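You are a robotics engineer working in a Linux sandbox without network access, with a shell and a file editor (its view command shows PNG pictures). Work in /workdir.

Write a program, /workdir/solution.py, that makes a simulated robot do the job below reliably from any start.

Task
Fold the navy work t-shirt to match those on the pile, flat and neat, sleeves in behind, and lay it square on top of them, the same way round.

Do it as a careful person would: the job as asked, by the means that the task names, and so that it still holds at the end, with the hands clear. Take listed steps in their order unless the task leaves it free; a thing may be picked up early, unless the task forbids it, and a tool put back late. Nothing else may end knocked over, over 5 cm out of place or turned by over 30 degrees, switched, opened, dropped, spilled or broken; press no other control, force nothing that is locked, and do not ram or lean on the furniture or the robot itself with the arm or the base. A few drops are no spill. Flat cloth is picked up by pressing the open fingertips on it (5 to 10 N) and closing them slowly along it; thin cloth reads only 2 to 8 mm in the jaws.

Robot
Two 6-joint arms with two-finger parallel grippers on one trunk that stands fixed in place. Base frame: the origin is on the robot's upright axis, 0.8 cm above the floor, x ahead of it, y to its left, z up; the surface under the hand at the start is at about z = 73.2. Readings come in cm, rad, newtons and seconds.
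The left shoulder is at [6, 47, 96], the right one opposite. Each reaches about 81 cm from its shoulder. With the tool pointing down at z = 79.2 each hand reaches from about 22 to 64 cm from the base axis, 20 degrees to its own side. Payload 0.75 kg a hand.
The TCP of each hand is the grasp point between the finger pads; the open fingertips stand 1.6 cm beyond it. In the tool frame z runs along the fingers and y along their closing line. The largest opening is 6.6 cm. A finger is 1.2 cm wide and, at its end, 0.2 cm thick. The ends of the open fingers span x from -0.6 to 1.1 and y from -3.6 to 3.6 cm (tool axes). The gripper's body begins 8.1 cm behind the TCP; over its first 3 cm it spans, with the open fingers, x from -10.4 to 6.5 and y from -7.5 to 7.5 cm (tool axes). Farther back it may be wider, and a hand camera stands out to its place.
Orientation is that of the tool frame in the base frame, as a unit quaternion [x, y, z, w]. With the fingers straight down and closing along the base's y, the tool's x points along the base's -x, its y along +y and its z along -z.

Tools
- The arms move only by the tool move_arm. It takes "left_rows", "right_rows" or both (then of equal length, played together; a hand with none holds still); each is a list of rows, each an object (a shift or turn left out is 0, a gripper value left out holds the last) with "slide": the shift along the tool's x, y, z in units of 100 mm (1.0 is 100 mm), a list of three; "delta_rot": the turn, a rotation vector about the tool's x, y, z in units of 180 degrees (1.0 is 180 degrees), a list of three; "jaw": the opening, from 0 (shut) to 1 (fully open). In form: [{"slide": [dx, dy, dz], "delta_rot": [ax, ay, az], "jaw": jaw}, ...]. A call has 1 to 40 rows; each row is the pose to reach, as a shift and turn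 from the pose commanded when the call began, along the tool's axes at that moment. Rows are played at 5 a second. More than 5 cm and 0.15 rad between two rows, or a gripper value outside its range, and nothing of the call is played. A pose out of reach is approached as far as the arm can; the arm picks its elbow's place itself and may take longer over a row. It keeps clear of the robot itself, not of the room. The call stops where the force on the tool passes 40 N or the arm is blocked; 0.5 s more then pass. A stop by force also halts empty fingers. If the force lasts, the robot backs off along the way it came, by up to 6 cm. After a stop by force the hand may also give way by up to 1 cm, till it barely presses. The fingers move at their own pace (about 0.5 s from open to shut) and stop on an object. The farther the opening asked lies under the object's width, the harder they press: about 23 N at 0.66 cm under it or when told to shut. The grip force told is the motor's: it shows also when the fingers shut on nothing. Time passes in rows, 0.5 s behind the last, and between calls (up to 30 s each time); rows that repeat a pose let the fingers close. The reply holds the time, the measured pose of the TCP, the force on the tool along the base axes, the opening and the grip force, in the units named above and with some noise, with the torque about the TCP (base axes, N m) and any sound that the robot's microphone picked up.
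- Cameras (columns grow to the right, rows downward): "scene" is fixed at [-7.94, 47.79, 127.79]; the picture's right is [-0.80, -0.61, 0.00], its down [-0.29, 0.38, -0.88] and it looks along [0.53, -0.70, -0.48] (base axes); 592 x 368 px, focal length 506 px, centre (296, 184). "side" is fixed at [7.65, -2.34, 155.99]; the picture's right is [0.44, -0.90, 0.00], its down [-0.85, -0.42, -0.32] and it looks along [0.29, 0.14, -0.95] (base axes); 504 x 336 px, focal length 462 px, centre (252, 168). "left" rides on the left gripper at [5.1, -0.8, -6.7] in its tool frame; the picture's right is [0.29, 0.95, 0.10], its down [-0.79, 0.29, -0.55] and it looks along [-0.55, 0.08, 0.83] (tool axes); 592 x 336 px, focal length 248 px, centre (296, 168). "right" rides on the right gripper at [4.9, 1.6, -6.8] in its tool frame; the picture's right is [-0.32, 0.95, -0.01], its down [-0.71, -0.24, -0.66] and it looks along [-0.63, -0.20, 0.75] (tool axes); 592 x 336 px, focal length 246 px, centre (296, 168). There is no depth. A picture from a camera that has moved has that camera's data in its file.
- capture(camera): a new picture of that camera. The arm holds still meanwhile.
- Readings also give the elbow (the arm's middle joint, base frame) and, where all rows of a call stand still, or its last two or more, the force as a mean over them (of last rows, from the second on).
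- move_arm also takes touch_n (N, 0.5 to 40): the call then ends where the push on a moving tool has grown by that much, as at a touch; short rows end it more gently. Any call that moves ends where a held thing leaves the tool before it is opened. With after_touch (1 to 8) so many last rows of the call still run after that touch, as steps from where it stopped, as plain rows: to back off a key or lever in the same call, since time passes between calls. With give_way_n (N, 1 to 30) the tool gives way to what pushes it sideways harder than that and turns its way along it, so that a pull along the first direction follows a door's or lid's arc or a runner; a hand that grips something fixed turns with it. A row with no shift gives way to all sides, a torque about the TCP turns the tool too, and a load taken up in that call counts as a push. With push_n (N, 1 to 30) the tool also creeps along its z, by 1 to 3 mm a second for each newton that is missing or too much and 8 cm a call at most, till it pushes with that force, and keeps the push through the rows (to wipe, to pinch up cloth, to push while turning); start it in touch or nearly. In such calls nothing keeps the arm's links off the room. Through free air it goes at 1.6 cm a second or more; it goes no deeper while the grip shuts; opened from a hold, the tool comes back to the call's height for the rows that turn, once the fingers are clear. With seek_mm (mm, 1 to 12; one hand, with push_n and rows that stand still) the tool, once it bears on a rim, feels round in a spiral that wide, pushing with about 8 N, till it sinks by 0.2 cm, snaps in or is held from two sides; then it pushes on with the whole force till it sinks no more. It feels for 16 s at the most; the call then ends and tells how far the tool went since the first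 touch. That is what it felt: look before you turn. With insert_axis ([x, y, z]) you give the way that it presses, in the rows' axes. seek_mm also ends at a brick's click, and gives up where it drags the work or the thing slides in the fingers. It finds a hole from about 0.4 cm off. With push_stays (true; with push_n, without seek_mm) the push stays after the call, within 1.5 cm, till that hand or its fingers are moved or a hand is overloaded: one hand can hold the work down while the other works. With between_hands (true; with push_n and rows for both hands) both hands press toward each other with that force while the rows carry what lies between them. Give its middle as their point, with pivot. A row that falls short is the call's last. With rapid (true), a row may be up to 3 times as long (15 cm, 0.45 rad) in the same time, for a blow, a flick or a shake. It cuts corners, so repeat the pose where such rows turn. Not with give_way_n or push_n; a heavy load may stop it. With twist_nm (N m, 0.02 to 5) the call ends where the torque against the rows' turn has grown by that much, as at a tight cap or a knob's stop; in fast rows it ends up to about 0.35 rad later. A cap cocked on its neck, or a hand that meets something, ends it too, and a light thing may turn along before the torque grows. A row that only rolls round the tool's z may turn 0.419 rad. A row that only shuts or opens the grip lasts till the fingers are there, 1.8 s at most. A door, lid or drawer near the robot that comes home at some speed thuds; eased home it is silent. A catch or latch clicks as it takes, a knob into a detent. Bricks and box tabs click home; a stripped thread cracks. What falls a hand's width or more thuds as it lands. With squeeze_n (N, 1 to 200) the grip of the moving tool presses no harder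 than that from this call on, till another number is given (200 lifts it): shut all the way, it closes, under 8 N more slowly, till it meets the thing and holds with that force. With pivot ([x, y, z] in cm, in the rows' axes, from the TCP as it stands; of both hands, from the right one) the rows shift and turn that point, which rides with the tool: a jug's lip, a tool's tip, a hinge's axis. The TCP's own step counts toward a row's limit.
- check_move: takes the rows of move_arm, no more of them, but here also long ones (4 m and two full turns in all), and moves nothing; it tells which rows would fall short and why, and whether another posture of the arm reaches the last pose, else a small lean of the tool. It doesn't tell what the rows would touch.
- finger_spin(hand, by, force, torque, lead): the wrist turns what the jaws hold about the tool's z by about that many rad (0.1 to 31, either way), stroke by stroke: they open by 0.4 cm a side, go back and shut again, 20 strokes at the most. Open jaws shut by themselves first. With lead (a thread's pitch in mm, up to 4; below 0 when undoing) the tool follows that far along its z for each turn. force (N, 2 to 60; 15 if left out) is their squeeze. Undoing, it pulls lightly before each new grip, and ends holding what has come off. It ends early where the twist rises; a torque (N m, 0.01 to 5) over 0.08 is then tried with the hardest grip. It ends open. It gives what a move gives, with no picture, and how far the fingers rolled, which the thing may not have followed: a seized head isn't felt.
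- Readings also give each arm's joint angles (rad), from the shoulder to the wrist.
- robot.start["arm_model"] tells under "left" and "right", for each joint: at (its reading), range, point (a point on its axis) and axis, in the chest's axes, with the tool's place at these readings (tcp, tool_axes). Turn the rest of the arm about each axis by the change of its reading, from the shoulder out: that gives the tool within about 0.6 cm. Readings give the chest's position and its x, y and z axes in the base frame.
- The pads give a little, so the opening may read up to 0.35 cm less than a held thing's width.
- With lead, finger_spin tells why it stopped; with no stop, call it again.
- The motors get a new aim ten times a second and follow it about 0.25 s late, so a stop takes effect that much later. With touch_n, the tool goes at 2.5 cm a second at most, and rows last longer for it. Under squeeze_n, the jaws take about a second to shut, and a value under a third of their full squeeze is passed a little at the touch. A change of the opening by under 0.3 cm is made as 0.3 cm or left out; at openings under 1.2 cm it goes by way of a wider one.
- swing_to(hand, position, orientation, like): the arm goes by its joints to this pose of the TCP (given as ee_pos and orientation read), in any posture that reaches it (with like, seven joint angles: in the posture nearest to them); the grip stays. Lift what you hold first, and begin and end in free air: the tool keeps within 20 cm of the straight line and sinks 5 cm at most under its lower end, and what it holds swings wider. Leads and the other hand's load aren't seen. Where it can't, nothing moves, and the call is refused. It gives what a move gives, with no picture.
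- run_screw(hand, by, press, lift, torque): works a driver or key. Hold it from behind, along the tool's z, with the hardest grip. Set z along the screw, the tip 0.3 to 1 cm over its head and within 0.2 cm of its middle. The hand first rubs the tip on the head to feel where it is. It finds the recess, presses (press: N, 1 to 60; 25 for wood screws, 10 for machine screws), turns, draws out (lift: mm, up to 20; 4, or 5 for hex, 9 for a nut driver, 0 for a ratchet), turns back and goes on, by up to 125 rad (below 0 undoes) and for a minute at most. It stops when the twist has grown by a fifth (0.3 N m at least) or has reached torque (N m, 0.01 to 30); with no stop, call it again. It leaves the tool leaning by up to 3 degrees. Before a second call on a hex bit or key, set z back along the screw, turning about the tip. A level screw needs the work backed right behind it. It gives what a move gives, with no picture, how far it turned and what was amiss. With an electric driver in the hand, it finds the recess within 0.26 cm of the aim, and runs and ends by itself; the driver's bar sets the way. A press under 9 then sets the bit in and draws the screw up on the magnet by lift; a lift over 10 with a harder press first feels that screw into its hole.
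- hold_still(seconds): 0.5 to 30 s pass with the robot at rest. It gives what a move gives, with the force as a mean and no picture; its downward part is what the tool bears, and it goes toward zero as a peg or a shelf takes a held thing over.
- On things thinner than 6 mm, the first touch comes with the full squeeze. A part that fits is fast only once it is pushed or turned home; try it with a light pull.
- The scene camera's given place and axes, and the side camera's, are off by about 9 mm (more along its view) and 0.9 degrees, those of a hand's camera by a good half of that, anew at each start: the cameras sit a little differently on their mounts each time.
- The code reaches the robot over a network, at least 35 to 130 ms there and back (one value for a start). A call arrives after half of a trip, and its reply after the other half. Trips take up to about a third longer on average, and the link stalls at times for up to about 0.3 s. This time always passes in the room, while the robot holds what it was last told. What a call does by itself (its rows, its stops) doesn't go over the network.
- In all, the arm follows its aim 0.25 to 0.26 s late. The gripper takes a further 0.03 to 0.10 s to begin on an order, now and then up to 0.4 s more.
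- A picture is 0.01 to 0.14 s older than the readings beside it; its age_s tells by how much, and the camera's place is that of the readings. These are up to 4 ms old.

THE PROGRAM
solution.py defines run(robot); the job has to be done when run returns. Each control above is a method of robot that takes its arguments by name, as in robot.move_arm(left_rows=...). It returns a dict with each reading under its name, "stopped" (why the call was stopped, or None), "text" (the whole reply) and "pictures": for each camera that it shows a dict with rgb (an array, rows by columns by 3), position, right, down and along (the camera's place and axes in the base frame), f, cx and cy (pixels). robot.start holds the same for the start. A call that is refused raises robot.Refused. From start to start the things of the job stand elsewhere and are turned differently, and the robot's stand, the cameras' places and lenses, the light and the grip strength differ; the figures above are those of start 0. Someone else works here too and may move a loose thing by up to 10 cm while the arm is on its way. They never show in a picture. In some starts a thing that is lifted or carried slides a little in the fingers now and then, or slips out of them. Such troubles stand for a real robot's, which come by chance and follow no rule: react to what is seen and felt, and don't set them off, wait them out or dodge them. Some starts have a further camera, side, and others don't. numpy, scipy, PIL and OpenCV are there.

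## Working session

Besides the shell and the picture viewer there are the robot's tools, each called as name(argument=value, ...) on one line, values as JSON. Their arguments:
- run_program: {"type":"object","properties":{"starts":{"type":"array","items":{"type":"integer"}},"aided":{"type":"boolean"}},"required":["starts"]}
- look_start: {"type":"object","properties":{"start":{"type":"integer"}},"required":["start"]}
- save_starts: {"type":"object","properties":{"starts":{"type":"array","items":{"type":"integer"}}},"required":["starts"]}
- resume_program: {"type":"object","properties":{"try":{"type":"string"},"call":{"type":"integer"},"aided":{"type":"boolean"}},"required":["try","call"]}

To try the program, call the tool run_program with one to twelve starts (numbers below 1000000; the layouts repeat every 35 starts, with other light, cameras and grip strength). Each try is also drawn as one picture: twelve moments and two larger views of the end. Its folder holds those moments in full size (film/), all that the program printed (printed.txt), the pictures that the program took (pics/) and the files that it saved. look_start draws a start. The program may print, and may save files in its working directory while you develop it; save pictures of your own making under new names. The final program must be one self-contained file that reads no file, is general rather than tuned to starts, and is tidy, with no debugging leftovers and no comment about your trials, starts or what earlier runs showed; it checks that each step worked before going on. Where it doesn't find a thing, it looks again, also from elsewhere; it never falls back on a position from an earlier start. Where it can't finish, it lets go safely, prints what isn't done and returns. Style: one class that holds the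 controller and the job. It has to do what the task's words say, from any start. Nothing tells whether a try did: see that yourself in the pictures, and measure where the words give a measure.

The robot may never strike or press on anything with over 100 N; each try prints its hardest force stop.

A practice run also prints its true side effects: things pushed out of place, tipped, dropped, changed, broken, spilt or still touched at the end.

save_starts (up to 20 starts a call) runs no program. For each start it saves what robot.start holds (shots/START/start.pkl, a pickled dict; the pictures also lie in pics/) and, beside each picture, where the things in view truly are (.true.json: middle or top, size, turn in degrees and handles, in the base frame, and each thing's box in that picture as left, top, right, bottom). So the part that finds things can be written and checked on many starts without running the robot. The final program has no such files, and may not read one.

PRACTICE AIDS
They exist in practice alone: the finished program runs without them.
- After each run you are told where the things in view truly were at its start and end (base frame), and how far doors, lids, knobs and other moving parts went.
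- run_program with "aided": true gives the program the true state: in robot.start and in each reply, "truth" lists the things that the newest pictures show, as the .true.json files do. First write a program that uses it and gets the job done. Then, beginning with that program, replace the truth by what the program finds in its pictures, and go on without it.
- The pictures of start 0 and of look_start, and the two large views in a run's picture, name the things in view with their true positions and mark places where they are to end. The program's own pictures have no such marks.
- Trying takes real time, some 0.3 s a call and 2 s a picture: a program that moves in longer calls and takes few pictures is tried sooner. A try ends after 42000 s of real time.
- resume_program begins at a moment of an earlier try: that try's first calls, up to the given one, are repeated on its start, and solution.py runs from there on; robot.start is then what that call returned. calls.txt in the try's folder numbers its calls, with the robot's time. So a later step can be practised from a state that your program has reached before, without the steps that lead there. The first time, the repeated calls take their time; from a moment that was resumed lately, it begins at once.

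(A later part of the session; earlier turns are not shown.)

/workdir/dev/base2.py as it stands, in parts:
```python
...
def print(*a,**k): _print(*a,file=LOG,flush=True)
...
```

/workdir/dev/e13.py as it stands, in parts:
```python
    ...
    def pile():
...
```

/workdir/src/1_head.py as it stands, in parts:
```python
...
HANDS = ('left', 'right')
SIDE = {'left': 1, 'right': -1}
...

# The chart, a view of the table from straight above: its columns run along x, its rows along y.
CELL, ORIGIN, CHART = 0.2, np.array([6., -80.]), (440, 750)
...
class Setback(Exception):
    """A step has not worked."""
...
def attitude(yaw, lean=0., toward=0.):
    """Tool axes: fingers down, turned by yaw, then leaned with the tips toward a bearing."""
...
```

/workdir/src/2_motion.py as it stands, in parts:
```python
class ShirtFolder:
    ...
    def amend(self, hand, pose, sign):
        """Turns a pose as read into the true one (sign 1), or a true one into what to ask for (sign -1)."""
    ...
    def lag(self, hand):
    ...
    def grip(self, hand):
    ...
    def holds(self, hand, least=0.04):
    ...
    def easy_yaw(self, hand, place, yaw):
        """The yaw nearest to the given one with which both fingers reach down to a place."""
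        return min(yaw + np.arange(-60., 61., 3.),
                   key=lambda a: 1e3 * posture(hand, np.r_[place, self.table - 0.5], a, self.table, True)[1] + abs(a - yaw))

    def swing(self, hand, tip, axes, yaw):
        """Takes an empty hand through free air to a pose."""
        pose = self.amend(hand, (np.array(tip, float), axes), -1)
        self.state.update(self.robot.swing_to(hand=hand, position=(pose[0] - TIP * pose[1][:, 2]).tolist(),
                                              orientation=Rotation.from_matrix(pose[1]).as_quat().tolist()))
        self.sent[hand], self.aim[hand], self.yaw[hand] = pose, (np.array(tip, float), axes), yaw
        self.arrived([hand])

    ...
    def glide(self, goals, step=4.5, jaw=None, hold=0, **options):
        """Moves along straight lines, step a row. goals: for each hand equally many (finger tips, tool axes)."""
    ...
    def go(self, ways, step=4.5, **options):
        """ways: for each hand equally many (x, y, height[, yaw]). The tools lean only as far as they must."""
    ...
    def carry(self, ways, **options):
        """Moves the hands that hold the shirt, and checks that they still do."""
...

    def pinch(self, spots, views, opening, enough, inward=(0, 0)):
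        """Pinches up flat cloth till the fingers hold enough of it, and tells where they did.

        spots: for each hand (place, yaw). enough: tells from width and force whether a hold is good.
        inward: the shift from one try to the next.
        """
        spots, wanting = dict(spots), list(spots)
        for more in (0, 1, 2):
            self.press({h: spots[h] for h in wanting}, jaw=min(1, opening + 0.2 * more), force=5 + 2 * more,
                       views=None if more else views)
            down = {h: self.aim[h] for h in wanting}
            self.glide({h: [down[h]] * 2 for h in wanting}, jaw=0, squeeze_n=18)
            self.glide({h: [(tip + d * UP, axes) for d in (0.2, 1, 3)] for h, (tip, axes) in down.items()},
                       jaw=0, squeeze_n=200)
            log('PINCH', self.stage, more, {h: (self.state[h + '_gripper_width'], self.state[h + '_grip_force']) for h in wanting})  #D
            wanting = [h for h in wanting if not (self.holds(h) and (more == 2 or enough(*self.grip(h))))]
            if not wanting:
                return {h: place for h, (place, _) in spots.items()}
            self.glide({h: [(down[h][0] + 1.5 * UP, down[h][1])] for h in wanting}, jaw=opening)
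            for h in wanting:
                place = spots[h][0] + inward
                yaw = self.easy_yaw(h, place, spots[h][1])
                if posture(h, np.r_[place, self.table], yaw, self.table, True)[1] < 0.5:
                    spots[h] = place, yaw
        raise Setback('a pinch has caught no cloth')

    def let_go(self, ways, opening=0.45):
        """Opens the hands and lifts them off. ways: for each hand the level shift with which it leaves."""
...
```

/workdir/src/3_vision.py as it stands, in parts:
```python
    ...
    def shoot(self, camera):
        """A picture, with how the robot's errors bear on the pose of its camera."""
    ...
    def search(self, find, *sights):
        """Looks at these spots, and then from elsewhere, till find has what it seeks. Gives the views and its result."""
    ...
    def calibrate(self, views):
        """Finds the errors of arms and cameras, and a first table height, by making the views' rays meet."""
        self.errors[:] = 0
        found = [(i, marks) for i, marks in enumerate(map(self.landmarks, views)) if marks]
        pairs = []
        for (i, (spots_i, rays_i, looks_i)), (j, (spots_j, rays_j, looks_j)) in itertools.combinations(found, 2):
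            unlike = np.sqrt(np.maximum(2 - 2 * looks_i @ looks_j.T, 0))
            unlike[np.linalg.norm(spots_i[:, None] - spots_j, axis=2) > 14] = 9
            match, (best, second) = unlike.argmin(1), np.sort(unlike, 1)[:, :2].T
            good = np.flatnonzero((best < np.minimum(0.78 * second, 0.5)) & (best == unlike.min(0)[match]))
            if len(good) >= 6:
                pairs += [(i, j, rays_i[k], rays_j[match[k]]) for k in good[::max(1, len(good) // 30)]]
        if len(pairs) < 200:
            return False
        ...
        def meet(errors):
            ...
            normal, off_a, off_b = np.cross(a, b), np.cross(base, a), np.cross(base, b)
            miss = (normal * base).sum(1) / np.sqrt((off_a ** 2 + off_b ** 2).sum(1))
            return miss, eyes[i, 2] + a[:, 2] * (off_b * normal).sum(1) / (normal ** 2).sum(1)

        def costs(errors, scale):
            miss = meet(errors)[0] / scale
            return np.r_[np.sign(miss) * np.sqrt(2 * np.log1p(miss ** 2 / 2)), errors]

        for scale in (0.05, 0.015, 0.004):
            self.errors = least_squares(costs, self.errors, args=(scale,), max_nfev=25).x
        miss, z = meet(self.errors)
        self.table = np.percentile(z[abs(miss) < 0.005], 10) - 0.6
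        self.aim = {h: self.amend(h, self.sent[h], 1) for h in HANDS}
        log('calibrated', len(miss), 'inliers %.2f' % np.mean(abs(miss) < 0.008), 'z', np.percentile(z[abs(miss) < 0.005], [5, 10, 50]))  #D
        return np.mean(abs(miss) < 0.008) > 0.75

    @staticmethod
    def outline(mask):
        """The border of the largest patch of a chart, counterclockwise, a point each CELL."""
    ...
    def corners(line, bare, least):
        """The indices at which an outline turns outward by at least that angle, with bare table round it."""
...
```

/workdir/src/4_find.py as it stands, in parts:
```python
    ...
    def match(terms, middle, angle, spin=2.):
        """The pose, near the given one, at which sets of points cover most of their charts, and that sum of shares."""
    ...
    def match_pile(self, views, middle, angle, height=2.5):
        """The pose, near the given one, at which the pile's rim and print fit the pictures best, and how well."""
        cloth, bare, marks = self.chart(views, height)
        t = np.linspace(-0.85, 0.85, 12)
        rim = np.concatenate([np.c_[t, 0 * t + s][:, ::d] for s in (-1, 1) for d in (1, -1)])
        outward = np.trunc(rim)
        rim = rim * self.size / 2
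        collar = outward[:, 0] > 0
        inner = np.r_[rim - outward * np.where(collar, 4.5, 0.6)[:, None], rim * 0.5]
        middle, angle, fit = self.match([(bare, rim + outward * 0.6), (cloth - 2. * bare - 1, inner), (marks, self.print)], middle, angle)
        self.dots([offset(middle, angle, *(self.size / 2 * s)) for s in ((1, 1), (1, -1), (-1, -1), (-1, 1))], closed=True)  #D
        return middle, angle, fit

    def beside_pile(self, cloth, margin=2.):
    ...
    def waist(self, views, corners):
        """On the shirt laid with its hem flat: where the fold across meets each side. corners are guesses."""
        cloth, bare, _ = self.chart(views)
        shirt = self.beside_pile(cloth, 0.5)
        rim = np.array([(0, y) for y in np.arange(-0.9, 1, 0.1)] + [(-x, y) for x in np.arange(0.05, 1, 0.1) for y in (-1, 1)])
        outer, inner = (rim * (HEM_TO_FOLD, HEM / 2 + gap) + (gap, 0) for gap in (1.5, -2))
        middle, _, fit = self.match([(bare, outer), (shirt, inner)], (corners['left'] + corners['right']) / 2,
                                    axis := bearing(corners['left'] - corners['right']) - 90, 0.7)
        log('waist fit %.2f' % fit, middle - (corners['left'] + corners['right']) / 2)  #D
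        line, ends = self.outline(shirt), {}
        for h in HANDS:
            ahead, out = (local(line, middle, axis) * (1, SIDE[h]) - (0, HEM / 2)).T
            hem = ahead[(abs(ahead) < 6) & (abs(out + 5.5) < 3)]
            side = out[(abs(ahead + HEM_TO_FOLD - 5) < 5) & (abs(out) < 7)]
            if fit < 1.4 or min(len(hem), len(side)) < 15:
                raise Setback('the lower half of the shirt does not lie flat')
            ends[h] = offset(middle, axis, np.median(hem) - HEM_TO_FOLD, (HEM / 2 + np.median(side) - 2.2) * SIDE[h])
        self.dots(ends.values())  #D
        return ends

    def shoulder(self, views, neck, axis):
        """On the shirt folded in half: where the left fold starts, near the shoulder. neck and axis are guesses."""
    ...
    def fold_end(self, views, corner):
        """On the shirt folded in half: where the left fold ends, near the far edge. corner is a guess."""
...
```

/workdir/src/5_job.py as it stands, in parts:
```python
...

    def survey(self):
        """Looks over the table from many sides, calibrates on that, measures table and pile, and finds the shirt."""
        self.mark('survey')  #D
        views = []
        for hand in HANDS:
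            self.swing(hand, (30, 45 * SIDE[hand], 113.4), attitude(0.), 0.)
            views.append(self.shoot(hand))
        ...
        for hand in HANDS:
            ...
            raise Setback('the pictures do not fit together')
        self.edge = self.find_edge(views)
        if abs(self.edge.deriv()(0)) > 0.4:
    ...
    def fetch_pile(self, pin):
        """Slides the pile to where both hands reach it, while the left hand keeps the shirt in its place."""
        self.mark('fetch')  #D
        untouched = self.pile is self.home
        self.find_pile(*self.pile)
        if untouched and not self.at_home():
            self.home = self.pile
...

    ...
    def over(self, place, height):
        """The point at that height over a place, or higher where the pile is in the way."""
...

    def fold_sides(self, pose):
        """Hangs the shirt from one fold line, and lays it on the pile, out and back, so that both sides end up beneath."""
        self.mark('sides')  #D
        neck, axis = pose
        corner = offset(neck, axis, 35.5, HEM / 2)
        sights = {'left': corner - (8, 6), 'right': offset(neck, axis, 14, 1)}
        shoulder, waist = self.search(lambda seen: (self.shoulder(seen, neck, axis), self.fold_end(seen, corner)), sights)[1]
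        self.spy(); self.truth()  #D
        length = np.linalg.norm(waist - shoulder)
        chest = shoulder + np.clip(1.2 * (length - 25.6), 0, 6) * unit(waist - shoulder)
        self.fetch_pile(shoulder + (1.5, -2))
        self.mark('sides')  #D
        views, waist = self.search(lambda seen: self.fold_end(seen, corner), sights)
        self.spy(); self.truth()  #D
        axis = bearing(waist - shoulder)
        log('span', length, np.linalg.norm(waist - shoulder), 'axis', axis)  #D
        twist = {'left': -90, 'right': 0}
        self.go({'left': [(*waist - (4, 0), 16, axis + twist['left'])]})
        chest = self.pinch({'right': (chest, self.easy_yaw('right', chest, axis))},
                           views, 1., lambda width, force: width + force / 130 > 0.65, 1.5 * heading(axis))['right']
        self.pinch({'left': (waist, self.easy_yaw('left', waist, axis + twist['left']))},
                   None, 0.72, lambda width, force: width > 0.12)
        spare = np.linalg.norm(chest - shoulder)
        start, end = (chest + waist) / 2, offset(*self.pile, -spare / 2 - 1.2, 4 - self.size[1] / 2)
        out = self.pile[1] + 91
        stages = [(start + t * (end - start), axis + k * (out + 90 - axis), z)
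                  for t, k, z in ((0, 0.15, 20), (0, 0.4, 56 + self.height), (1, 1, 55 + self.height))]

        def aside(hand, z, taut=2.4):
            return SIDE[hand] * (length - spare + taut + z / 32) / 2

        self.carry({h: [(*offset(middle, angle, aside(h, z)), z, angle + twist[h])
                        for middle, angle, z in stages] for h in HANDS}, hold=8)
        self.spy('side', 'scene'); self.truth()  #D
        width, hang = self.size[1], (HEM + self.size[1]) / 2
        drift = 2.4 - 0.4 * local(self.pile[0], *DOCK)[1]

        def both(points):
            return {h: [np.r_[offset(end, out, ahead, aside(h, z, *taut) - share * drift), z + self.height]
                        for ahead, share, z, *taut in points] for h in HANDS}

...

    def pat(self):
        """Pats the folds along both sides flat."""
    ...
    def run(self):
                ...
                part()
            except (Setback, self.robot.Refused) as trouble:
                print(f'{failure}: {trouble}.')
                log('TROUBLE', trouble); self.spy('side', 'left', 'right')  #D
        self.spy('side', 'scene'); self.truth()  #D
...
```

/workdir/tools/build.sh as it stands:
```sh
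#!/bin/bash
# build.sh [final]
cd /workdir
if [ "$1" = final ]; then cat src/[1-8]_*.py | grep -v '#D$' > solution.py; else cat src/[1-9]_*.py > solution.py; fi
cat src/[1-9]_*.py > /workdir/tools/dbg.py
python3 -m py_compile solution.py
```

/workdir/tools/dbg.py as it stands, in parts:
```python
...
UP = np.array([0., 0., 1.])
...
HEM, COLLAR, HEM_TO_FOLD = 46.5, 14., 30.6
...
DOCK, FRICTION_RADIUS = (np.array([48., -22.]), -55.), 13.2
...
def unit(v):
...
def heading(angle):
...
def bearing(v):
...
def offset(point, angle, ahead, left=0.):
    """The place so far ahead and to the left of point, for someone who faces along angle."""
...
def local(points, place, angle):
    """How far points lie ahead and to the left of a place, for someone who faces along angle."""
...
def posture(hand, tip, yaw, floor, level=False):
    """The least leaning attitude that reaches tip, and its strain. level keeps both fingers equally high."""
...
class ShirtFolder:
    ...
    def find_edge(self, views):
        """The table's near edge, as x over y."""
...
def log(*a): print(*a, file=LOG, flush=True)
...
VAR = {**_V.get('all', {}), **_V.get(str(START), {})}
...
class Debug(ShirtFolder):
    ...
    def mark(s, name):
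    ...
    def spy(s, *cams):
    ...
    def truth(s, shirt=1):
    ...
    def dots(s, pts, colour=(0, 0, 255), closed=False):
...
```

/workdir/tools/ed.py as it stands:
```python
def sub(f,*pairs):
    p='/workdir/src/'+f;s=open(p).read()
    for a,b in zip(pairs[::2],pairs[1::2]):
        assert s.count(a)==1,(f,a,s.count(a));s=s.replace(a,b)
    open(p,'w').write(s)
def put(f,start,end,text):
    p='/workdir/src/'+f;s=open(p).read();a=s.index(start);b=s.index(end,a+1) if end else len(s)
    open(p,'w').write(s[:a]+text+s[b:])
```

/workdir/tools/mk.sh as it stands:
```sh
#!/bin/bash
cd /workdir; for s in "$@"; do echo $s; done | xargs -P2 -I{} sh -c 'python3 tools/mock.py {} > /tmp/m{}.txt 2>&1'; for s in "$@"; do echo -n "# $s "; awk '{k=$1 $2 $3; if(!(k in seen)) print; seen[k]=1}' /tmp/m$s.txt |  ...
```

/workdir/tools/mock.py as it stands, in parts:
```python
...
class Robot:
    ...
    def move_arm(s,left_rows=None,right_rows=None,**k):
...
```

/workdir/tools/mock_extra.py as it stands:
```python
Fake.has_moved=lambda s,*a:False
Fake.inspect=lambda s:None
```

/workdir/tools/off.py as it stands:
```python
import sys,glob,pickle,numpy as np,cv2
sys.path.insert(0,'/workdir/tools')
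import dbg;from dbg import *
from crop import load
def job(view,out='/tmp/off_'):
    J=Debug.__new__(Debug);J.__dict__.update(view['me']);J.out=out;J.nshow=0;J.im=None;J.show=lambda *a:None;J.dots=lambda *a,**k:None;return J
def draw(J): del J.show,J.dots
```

View /workdir/view/a.png

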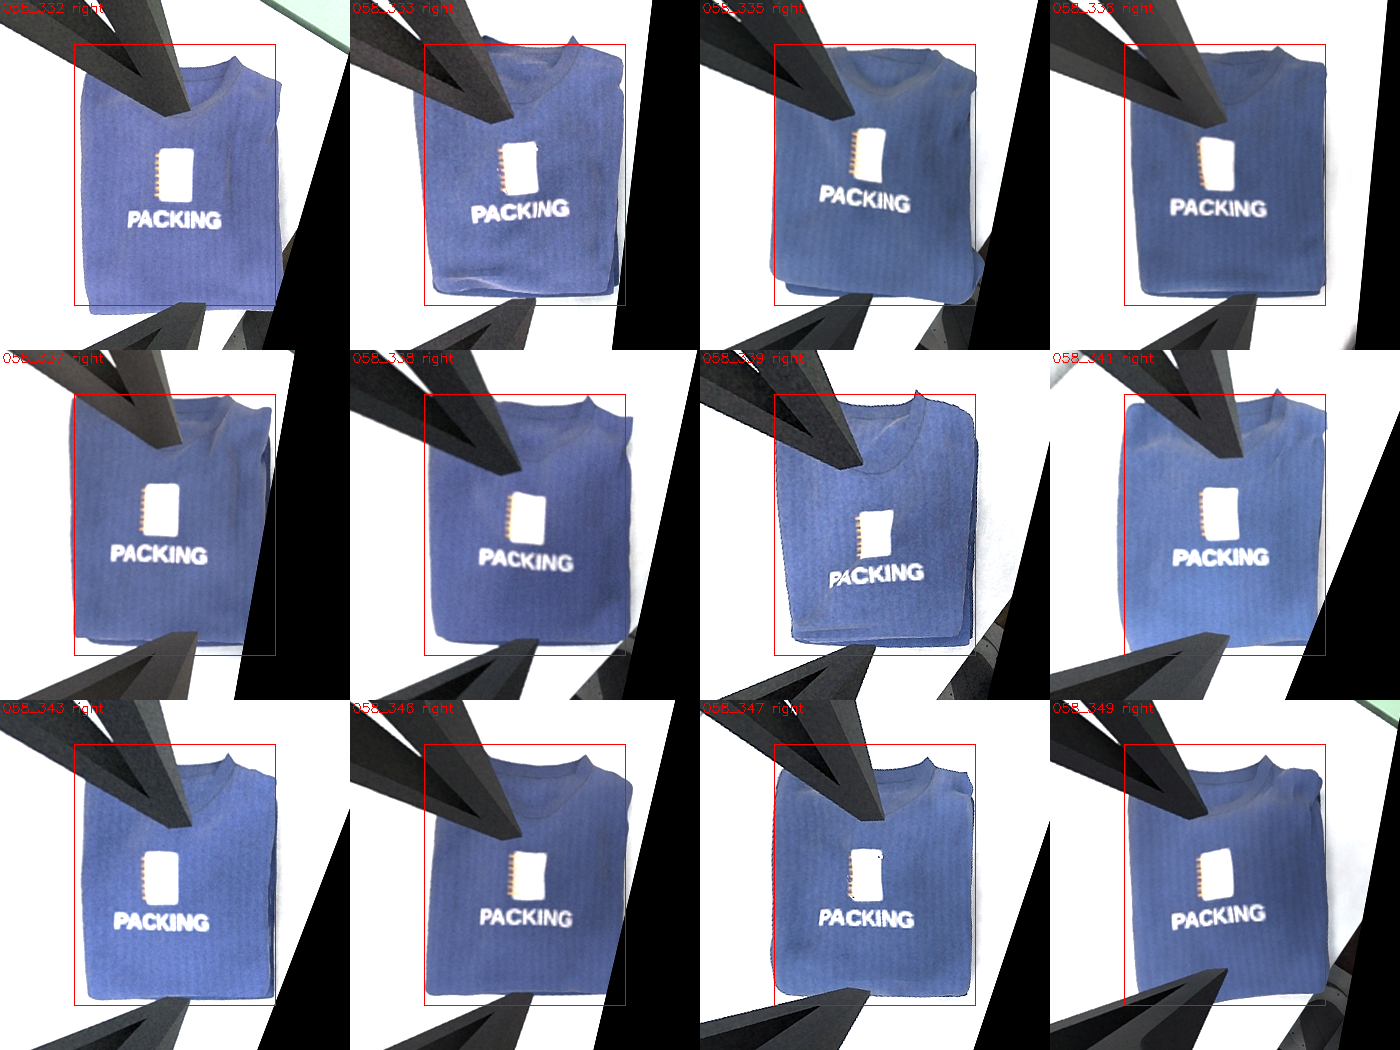

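```bash
cd /workdir && grep -m1 -B3 -A12 '^PINCH spread' runs/058_start339/log.txt | cut -c1-190; for s in 333 339; do grep -h '^inspect' runs/058_start$s/log.txt; grep -A3 '^TUG' runs/058_start$s/log.txt | cut -d'|' -f2 | cut -c1-80; done; python3 tools/side.py 058 | grep '333\|339'; python3 tools/pk.py 4 058_333:check:right:0 058_333:check:right:2 058_339:check:right:0 058_339:check:right:2  058_333:check:right:1 058_333:check:right:3 058_339:check:right:1 058_339:check:right:3
```

```text
[ 74 t=49.4 #56] | l [40. 23.4 0.5] e=[-0.1 0.1 0.4] ln=0 F=[-4 2 15] w=3.98/0 | r [32.9 -4.4 0.2] e=[ 0.1 -0.4 0. ] ln=0 F=[-3 -4 9] w=3.96/0
[ 126 t=52.5 #57] | l [40. 22.9 0.5] e=[-0. -0.4 0.3] ln=0 F=[ 0 0 13] w=0.22/18 | r [33.1 -4. 0.2] e=[ 0.2 -0. 0.1] ln=0 F=[ 0 -1 9] w=0.22/16
[ 147 t=53.6 #58] | l [39.2 23.5 1.8] e=[-0.8 0.3 -1.4] ln=0 F=[ 1 -2 -2] w=0.19/33 | r [32.5 -4.8 1.1] e=[-0.4 -0.8 -2. ] ln=0 F=[ 2 1 -3] w=0.19/16
PINCH spread 0 {'left': (0.19, 33.3), 'right': (0.19, 15.5)}
[ 223 t=58.9 #59] | l [27.4 29.1 71.5] e=[ 0.5 -0.2 -0.5] ln=68 F=[0 0 1] w=0.19/33 | r [ 23.7 -12.4 70.7] e=[ 0.5 1. -1.3] ln=74 F=[ 0 0 -1] w=0.19/15
  !! strain left [60.24 27.07 87.29] 0.00018749054922295727
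[ 256 t=61.5 #60] stopped in row 9 (right hand): the held thing left the tool; the commanded pose is now the measured one | l [26.8 29.2 58.1] e=[-46.9 3.2 56.1] ln=36 F=[ 0 -1 1] w=0.19/33 
=== lay t=61.5 real=256 #60
[ 315 t=66.5 #61] | r [ 32. -39.7 29.8] e=[ 0. 0.3 -0.2] ln=0 F=[2 1 1] w=6.6/0
[ 437 t=75.1 #62] | l [46.8 15.5 29.2] e=[ 18.6 -26.5 27.2] ln=0 F=[ 6 -5 2] w=0.17/33
[ 493 t=78.3 #63] | l [28.7 41.5 2.3] e=[ 0.5 -0.5 0.3] ln=0 F=[ 0 -1 1] w=0.17/33
[ 522 t=80.1 #64] | l [27.3 42.5 9.5] e=[-0.3 -0.3 -0.5] ln=0 F=[ 0 0 -1] w=2.95/0
=== spread t=80.1 real=522 #64
[ 523 t=82.1 #65] | l [29.4 35.6 31.7] e=[ 0.1 0.2 -0.3] ln=15 F=[-3 2 -2] w=6.55/0 | r [ 38.8 -14.7 31.8] e=[-0. 0. -0.2] ln=10 F=[-4 -5 -3] w=6.6/0
[ 525 t=83.8 #68] | l [31.9 48. 31.8] e=[-0.1 -0.1 -0.2] ln=15 F=[-3 0 -2] w=6.55/0 | r [ 34.7 -11. 31.9] e=[ 0.1 0. -0.1] ln=10 F=[-5 -6 -3] w=6.6/0
corners {'left': array([28.74, 39.87]), 'right': array([50.6 ,  0.62])}
inspect beyond 2.6 ends -16.2 19.5 fit 0.78 angle -5.3 [2.93 0.3 ]
inspect beyond 2.3 ends -16.3 18.6 fit 0.82 angle 5.7 [-1.69  0.37]
TUG -12.4 -1.6
 r [49.2 -5.3 4.7] e=[ 0.2 -0.1 0.4] ln=4 F=[-1 0 11] w=4.59/0
 r [49.8 -5.7 4.5] e=[ 0.8 -0.6 0.2] ln=4 F=[ 2 1 10] w=0.22/18
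 r [48. -4.4 4.6] e=[ 0.2 -1. -1.9] ln=6 F=[6 5 1] w=0.22/17
inspect beyond 3.3 ends -15.9 19.6 fit 0.74 angle -7.1 [1.37 0.97]
inspect beyond 1.4 ends -16.4 17.5 fit 0.77 angle 5.9 [-1.79  0.54]
TUG -12.1 -1.8
 r [48.3 -5. 4.8] e=[0.3 0.2 0.5] ln=2 F=[1 0 4] w=4.61/0
 r [48.7 -5.4 4.5] e=[ 0.7 -0.2 0.3] ln=2 F=[5 1 6] w=0.36/19
 r [46.9 -3.7 6.2] e=[ 0.2 -0.3 -0.3] ln=2 F=[-6 -6 0] w=0.36/18
 333  19.5 -16.2  18.0 -17.0   2.9   0.3  -5.3  18.8 -15.0  15.7 -16.2
 333  18.6 -16.3  18.0 -17.1  -1.7   0.4   5.7  17.2 -16.0  16.0 -16.5
 339  19.6 -15.9  18.5 -17.1   1.4   1.0  -7.1  18.4 -14.2  17.0 -15.2
 339  17.5 -16.4  17.4 -17.1  -1.8   0.5   5.9  17.1 -16.2  17.2 -15.5
```

View /workdir/view/a.png

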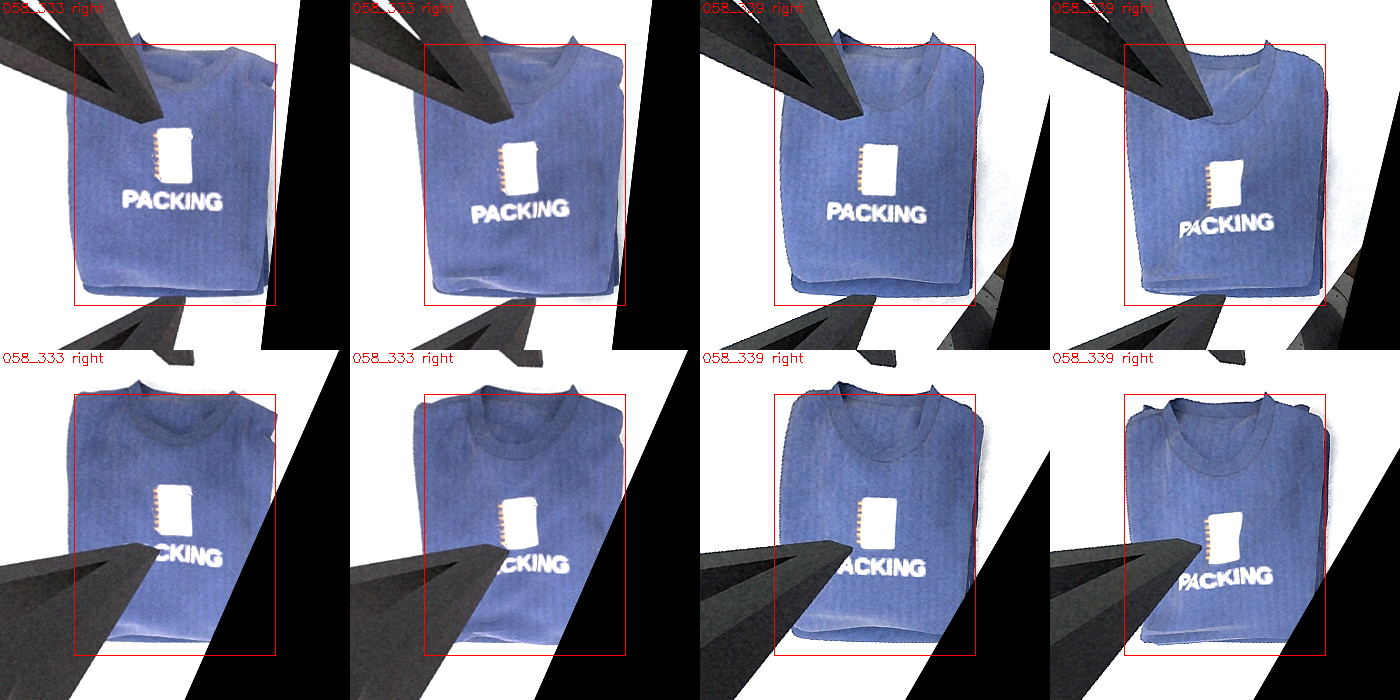

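```bash
cd /workdir && cat > solution.py <<'EOF'
def run(robot):
    s = robot.start
    tell = lambda n, s: print(n, s['time_s'], [(s[h + '_gripper_width'], s[h + '_grip_force']) for h in ('left', 'right')])
    tell('start', s)
    for n in (200, 24, 30, 200):
        tell(n, robot.move_arm(left_rows=[{'jaw': 0}], right_rows=[{'jaw': 0}], squeeze_n=n))
EOF
grep -h '^PINCH' runs/05[278]_start*/log.txt runs/049_start*/log.txt | python3 -c "
import sys,re,collections
D=collections.defaultdict(list)
for l in sys.stdin:
    for h,w,f in re.findall(r\"'(\w+)': \(([\d.]+), ([\d.]+)\)\",l): D[l.split()[1],h].append((float(w),float(f)))
for k,v in D.items(): print(k,len(v),sorted(round(f) for w,f in v if f<24))"
```

```text
('spread', 'left') 54 [16, 16, 17, 17, 18, 18, 19, 19, 19, 19, 19, 20, 21, 21, 21, 22, 22, 23]
('spread', 'right') 59 [0, 0, 11, 14, 16, 16, 16, 17, 17, 18, 19, 20, 20, 21, 21, 21, 21, 21, 22, 23, 23]
('half', 'left') 49 [0, 11, 14, 20, 20, 21, 21, 21, 21, 22, 23, 23]
('half', 'right') 49 [0, 16, 17, 20, 20, 20, 21, 21, 22, 22, 23, 23]
('sides', 'right') 45 [15, 15, 16, 16, 16, 17, 17, 17, 17, 17, 18, 18, 18, 18, 18, 19, 19, 20, 20, 20, 20, 20, 20, 21, 21, 21, 22, 22, 23, 23, 23, 24]
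('sides', 'left') 45 [17, 17, 17, 20, 21, 21, 21, 24, 24]
```

resume_program(try="058_start339", call=58)

```text
start 339: the program ran to its end; ended at 58 s after 4 calls; force stops 0; side effects: work tee is still touched; picture: runs/059_start339/film.png
truly, at the start (base frame, cm): navy work t-shirt middle [49.0, 5.7, 76.1], its own corners (two of the hem, then the upper outer ends) [[32.1, -4.3, 74.6], [39.3, 24.5, 74.8], [62.8, 25.7, 74.8], [45.5, -13.0, 76.8]], the middle of its top edge [62.7, 5.1, 75.2], 32% lying open
truly, at the end (base frame, cm): navy work t-shirt middle [49.0, 5.7, 76.1], its own corners (two of the hem, then the upper outer ends) [[32.0, -4.5, 75.7], [39.2, 24.0, 76.5], [62.8, 25.7, 74.8], [45.5, -13.0, 76.8]], the middle of its top edge [62.7, 5.1, 75.2], 32% lying open
start 53.6 [(0.19, 32.6), (0.19, 15.4)]
200 54.4 [(0.19, 33.1), (0.19, 15.2)]
24 55.7 [(0.22, 20.2), (0.19, 19.9)]
30 57.0 [(0.19, 32.6), (0.19, 32.9)]
200 57.7 [(0.19, 33.0), (0.19, 32.9)]
```

```bash
cd /workdir && sed -i 's/(200, 24, 30, 200)/(20.5, 200, 22.4, 200, 28, 200)/' solution.py
```

```text
(no output)
```

resume_program(try="058_start339", call=58)

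```text
start 339: the program ran to its end; ended at 60 s after 6 calls; force stops 0; side effects: work tee is still touched; picture: runs/060_start339/film.png
truly, at the start (base frame, cm): navy work t-shirt middle [49.0, 5.7, 76.1], its own corners (two of the hem, then the upper outer ends) [[32.1, -4.3, 74.6], [39.3, 24.5, 74.8], [62.8, 25.7, 74.8], [45.5, -13.0, 76.8]], the middle of its top edge [62.7, 5.1, 75.2], 32% lying open
truly, at the end (base frame, cm): navy work t-shirt middle [49.0, 5.7, 76.1], its own corners (two of the hem, then the upper outer ends) [[31.9, -4.5, 75.7], [39.3, 24.0, 76.5], [62.8, 25.7, 74.8], [45.5, -13.0, 76.8]], the middle of its top edge [62.7, 5.1, 75.2], 32% lying open
start 53.6 [(0.19, 32.6), (0.19, 15.4)]
20.5 54.9 [(0.22, 21.5), (0.19, 20.3)]
200 55.7 [(0.19, 32.7), (0.19, 33.2)]
22.4 57.0 [(0.22, 20.3), (0.19, 19.6)]
200 58.2 [(0.19, 32.9), (0.19, 32.5)]
28 59.0 [(0.19, 33.2), (0.19, 33.3)]
200 59.8 [(0.19, 32.8), (0.19, 32.6)]
```

```bash
cd /workdir && cat > /tmp/e.py <<'EOF'
import sys; sys.path.insert(0,'/workdir/tools')
from ed import *
sub('2_motion.py','''    def pinch(self, spots, views''','''    def tighten(self, hand):
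        """Fingers may stop short of their full squeeze; asked for a little more, they go on to it."""
        force = self.grip(hand)[1]
        if self.holds(hand) and force < 24:
            for squeeze in (force + 4, 200):
                self.glide({hand: [self.aim[hand]]}, jaw=0, squeeze_n=squeeze)
            log('TIGHT', hand, force, self.grip(hand))  #D

    def pinch(self, spots, views''',
'''                       jaw=0, squeeze_n=200)
''','''                       jaw=0, squeeze_n=200)
            for h in wanting:
                self.tighten(h)
''')
sub('3_vision.py','''        """Finds the errors of arms and cameras, and a first table height, by making the views' rays meet."""
        self.errors[:] = 0
''','''        """Finds the errors of arms and cameras, and a first table height, by making the views' rays meet.

        Tells whether they do.
        """
''')
put('3_vision.py','''        for scale in (0.05, 0.015, 0.004):''','''    @staticmethod
    def outline''','''        errors = np.zeros_like(self.errors)
        for scale in (0.05, 0.015, 0.004):
            errors = least_squares(costs, errors, args=(scale,), max_nfev=25).x
        miss, z = meet(errors)
        log('calibrated', len(miss), 'inliers %.2f' % np.mean(abs(miss) < 0.008))  #D
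        if np.mean(abs(miss) < 0.008) < 0.75:
            return False
        self.errors, self.table = errors, np.percentile(z[abs(miss) < 0.005], 10) - 0.6
        self.aim = {h: self.amend(h, self.sent[h], 1) for h in HANDS}
        return True

''')
put('5_job.py','''    def survey(self):''','''        self.edge = self.find_edge(views)''','''    def tour(self, lower):
        """Pictures of the table from many sides: those of the hands' cameras, and those of the fixed ones."""
        views = []
        for hand in HANDS:
            self.swing(hand, (30, 45 * SIDE[hand], 113.4 - lower), attitude(0.), 0.)
            views.append(self.shoot(hand))
        fixed = [self.shoot(camera) for camera in ('scene', 'side') if camera in self.robot.start['pictures']]
        for hand in HANDS:
            for x, y, z, yaw, lean in OUTLOOKS:
                yaw *= SIDE[hand]
                self.swing(hand, (x, y * SIDE[hand], z - lower), attitude(yaw, lean, yaw + 180), yaw)
                views.append(self.shoot(hand))
        return views, fixed

    def survey(self):
        """Looks over the table, calibrates on that, measures table and pile, and tells how the shirt lies."""
        self.mark('survey')  #D
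        for lower in (0, 2):
            views, fixed = self.tour(lower)
            if self.calibrate(views + fixed):
                if VAR.pop('again', 0): continue  #D
                break
        else:
            raise Setback('the pictures do not fit together')
''')
sub('5_job.py','except (Setback, self.robot.Refused) as trouble:','except Exception as trouble:',
"log('TROUBLE', trouble);","log('TROUBLE', trouble, traceback.format_exc());")
sub('1_head.py','''# The chart, a view''','''# Where the left hand's finger tips are for a first look at the table, the right one's opposite: x, y, z, yaw, lean.
OUTLOOKS = ((35, 35, 116.4, -45., 0.), (42, 30, 114.4, -90., 0.), (42, 20, 104.4, -90., 15.),
            (34, 12, 104.4, 0., 15.), (39.5, 8, 93.5, 0., 20.), (41.5, 40, 108.4, 0., 15.))

# The chart, a view''')
EOF
python3 /tmp/e.py && tools/build.sh final && awk 'length>120{print FILENAME": "FNR": "length}' solution.py | wc -l; for f in src/[1-5]*.py; do grep -v '#D$' $f | awk 'length>120{print length": "$0}'; done; wc solution.py; python3 -m pyflakes solution.py 2>&1 | head; grep -h '^calibrated' runs/05[278]*/log.txt runs/04[5-9]*/log.txt | awk '{print $2,$4}' | sort -k2 -n | head -3
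```

```text
12
124:                    key=lambda a: 1e3 * posture(hand, np.r_[place, self.table - 0.5], a, self.table, True)[1] + abs(a - yaw))
122:         deeper = {h: [(tip + d * UP, axes) for d in (1.6, 0.9, 0.45 - 0.3 * give[h])] for h, (tip, axes) in poses.items()}
121:         """Looks at these spots, and then from elsewhere, till find has what it seeks. Gives the views and its result."""
138:         middle, angle, fit = self.match([(bare, rim + outward * 0.6), (cloth - 2. * bare - 1, inner), (marks, self.print)], middle, angle)
127:         rim = np.array([(0, y) for y in np.arange(-0.9, 1, 0.1)] + [(-x, y) for x in np.arange(0.05, 1, 0.1) for y in (-1, 1)])
125:         """Of the cheapest one or two strokes that push the pile near a pose: the first one's end and way, and their cost."""
122:         """Draws the pile aside if it stands where the shirt is to be laid out, or too far off to be pushed from there."""
121:         self.carry(both([(-4.5, taut, 36.5), (4.5, taut, 28), (29, taut, 3.2), (33, taut, 2), (35, 0.4, 1.7)]), step=3.5)
123:         """Hangs the shirt from one fold line, and lays it on the pile, out and back, so that both sides end up beneath."""
125:         shoulder, waist = self.search(lambda seen: (self.shoulder(seen, neck, axis), self.fold_end(seen, corner)), sights)[1]
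127:         self.carry(both([(-0.7, 0, hang + 15), (10.8, 0.45, hang + 1), (20.3, 0.67, hang - 3.5), (width + 0.7, 1, width - 6.5),
129:         self.go({hand: [(50, 2 + 6 * side, 67, yaw), (*far - (3, -3 * side), 61), (*far, length), self.over(near, 2)]}, step=3.5)
 1009  7049 54853 solution.py
python3.13: No module named pyflakes
1211 0.84
1292 0.86
1394 0.86
```

```bash
cd /workdir && cat > /tmp/e.py <<'EOF'
import sys; sys.path.insert(0,'/workdir/tools')
from ed import *
put('2_motion.py','''        return min(yaw + np.arange(-60., 61., 3.),''','''    def swing''','''        tip, yaws = np.r_[place, self.table - 0.5], yaw + np.arange(-60., 61., 3.)
        return min(yaws, key=lambda a: 1e3 * posture(hand, tip, a, self.table, True)[1] + abs(a - yaw))

''')
sub('2_motion.py','''        deeper = {h: [(tip + d * UP, axes) for d in (1.6, 0.9, 0.45 - 0.3 * give[h])] for h, (tip, axes) in poses.items()}
''','''        deeper = {h: [(tip + d * UP, axes) for d in (1.6, 0.9, 0.45 - 0.3 * give[h])]
                  for h, (tip, axes) in poses.items()}
''')
sub('3_vision.py','''"""Looks at these spots, and then from elsewhere, till find has what it seeks. Gives the views and its result."""''',
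'''"""Looks at these spots, then from elsewhere, till find has what it seeks. Gives the views and its result."""''')
sub('4_find.py','''        middle, angle, fit = self.match([(bare, rim + outward * 0.6), (cloth - 2. * bare - 1, inner), (marks, self.print)], middle, angle)
''','''        terms = [(bare, rim + outward * 0.6), (cloth - 2. * bare - 1, inner), (marks, self.print)]
''','''        self.dots([offset(middle, angle, *(self.size / 2 * s)) for s in ((1, 1), (1, -1), (-1, -1), (-1, 1))], closed=True)  #D
        return middle, angle, fit
''','''        return self.match(terms, middle, angle)
''',
'''        rim = np.array([(0, y) for y in np.arange(-0.9, 1, 0.1)] + [(-x, y) for x in np.arange(0.05, 1, 0.1) for y in (-1, 1)])
''','''        rim = np.array([(0, y) for y in np.arange(-0.9, 1, 0.1)]
                       + [(-x, y) for x in np.arange(0.05, 1, 0.1) for y in (-1, 1)])
''',
'''        middle, _, fit = self.match([(bare, outer), (shirt, inner)], (corners['left'] + corners['right']) / 2,
                                    axis := bearing(corners['left'] - corners['right']) - 90, 0.7)
''','''        middle, axis = (corners['left'] + corners['right']) / 2, bearing(corners['left'] - corners['right']) - 90
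        middle, _, fit = self.match([(bare, outer), (shirt, inner)], middle, axis, 0.7)
''')
sub('5_job.py','''"""Of the cheapest one or two strokes that push the pile near a pose: the first one's end and way, and their cost."""''',
'''"""Plans one or two strokes that push the pile near a pose: the first one's end and way, and their cost."""''',
'''"""Draws the pile aside if it stands where the shirt is to be laid out, or too far off to be pushed from there."""''',
'''"""Draws the pile aside if it stands where the shirt is to be laid out, or too far off to be pushed."""''',
'''        self.carry(both([(-4.5, taut, 36.5), (4.5, taut, 28), (29, taut, 3.2), (33, taut, 2), (35, 0.4, 1.7)]), step=3.5)
''','''        down_and_away = [(-4.5, taut, 36.5), (4.5, taut, 28), (29, taut, 3.2), (33, taut, 2), (35, 0.4, 1.7)]
        self.carry(both(down_and_away), step=3.5)
''',
'''        self.go({hand: [(50, 2 + 6 * side, 67, yaw), (*far - (3, -3 * side), 61), (*far, length), self.over(near, 2)]}, step=3.5)
''','''        way = [(50, 2 + 6 * side, 67, yaw), (*far + (-3, 3 * side), 61), (*far, length), self.over(near, 2)]
        self.go({hand: way}, step=3.5)
''',
'''        """Slides the pile to where both hands reach it, while the left hand keeps the shirt in its place."""
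''','''        """Slides the pile to where both hands reach it, while the left hand keeps the shirt in its place.

        If someone else has moved the pile meanwhile, that place is the one to bring it back to.
        """
''')
put('5_job.py','''    def fold_sides(self, pose):''','''    def pat(self):''','''    def fold_sides(self, pose):
        """Takes the half-folded shirt by its left fold line, at chest and waist, and folds it onto the pile."""
        self.mark('sides')  #D
        neck, axis = pose
        corner = offset(neck, axis, 35.5, HEM / 2)
        sights = {'left': corner - (8, 6), 'right': offset(neck, axis, 14, 1)}
        _, (shoulder, waist) = self.search(lambda seen: (self.shoulder(seen, neck, axis), self.fold_end(seen, corner)),
                                           sights)
        self.spy(); self.truth()  #D
        length = np.linalg.norm(waist - shoulder)
        chest = shoulder + np.clip(1.2 * (length - 25.6), 0, 6) * unit(waist - shoulder)
        self.fetch_pile(shoulder + (1.5, -2))
        self.mark('sides')  #D
        views, waist = self.search(lambda seen: self.fold_end(seen, corner), sights)
        self.spy(); self.truth()  #D
        axis = bearing(waist - shoulder)
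        log('span', length, np.linalg.norm(waist - shoulder), 'axis', axis)  #D
        self.go({'left': [(*waist - (4, 0), 16, axis - 90)]})
        chest = self.pinch({'right': (chest, self.easy_yaw('right', chest, axis))},
                           views, 1., lambda width, force: width + force / 130 > 0.65, 1.5 * heading(axis))['right']
        self.pinch({'left': (waist, self.easy_yaw('left', waist, axis - 90))},
                   None, 0.72, lambda width, force: width > 0.12)
        spare = np.linalg.norm(chest - shoulder)
        self.lay_on_pile((chest + waist) / 2, axis, length - spare, spare)

    def lay_on_pile(self, start, axis, span, spare):
        """Hangs the shirt over the pile, and lays it down out and back, so that both its sides end up beneath.

        The hands hold it span apart along axis, round start, and spare short of the shoulder.
        """
        width, hang = self.size[1], (HEM + self.size[1]) / 2
        end, out = offset(*self.pile, -spare / 2 - 1.2, 4 - width / 2), self.pile[1] + 91
        drift = 2.4 - 0.4 * local(self.pile[0], *DOCK)[1]

        def aside(hand, z, taut=2.4):
            return SIDE[hand] * (span + taut + z / 32) / 2

        def both(points):
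            return {h: [np.r_[offset(end, out, ahead, aside(h, z, *taut) - share * drift), z + self.height]
                        for ahead, share, z, *taut in points] for h in HANDS}

        up_and_over = [(start + moved * (end - start), axis + turned * (out + 90 - axis), z)
                       for moved, turned, z in ((0, 0.15, 20), (0, 0.4, 56 + self.height), (1, 1, 55 + self.height))]
        self.carry({h: [(*offset(middle, angle, aside(h, z)), z, angle - 90 * (h == 'left'))
                        for middle, angle, z in up_and_over] for h in HANDS}, hold=8)
        self.spy('side', 'scene'); self.truth()  #D
        way_out = [(-0.7, 0, hang + 15), (10.8, 0.45, hang + 1), (20.3, 0.67, hang - 3.5),
                   (width + 0.7, 1, width - 6.5)]
        way_back = [(width - 9.5, 1, width - 2), (width - 14, 1, width - 7.5), (4, 0, 5.5)]
        self.carry(both(way_out + way_back), step=3.2)
        behind = {h: np.r_[self.lag(h)[:2] @ heading(out) * heading(out), 0.6 * self.lag(h)[2]] for h in HANDS}
        self.carry({h: way + behind[h] for h, way in both([(0, 0, 3.3, 3), (0, 0, 3.1, 0)]).items()}, step=2.5)
        self.spy('side', 'scene', 'left', 'right')  #D
        self.let_go({'left': offset((0, 0), out, -0.4, 0.7), 'right': offset((0, 0), out, -1.5, -0.7)})
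        self.go({'left': [(30, 30, 30, 0)], 'right': [(*self.aim['right'][0][:2], 26, 30)]})

''')
EOF
python3 /tmp/e.py && tools/build.sh final && awk 'length>120' solution.py; echo '{"340": {"again": 1}, "342": {"drop": "left"}, "344": {"drop": "right"}}' > src/var.json; tools/build.sh; tools/mk.sh 3 5
```

```text
# 3 draw 48 -38 5 47 -42;cost 84;stroke 47 -42 5 44 -32 -16 46 -56 95 38 -44 73;cost 49;stroke 44 -32 -16 46 -22 -54 35 -44 73 32 -25 35;TROUBLE cannot unpack non-iterable NoneType object Traceback most recent call last:;stroke 46 -22 -54 51 -28 -24 29 -12 -54 31 -28 -24;stroke 51 -28 -24 48 -38 5 50 -12 -114 40 -24 -84;
The shirt is not neatly folded on the pile: cannot unpack non-iterable NoneType object.
done t= 205.5
# 5 draw 55 -36 -7 47 -43; !! strain left 27 29 123 1e-05;cost 74;stroke 47 -43 -7 52 -30 -40 37 -55 82 38 -36 49 ;cost 31;stroke 52 -30 -40 46 -22 -58 63 -48 139 51 -42 122 ;TROUBLE cannot unpack non-iterable NoneType object Traceback most recent call last:;stroke 46 -22 -58 56 -31 -25 30 -11 -58 37 -30 -25;stroke 56 -31 -25 55 -36
The shirt is not neatly folded on the pile: cannot unpack non-iterable NoneType object.
done t= 205.8
```

```bash
cd /workdir && grep -n inspect tools/mock.py
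```

```text
(no output)
```

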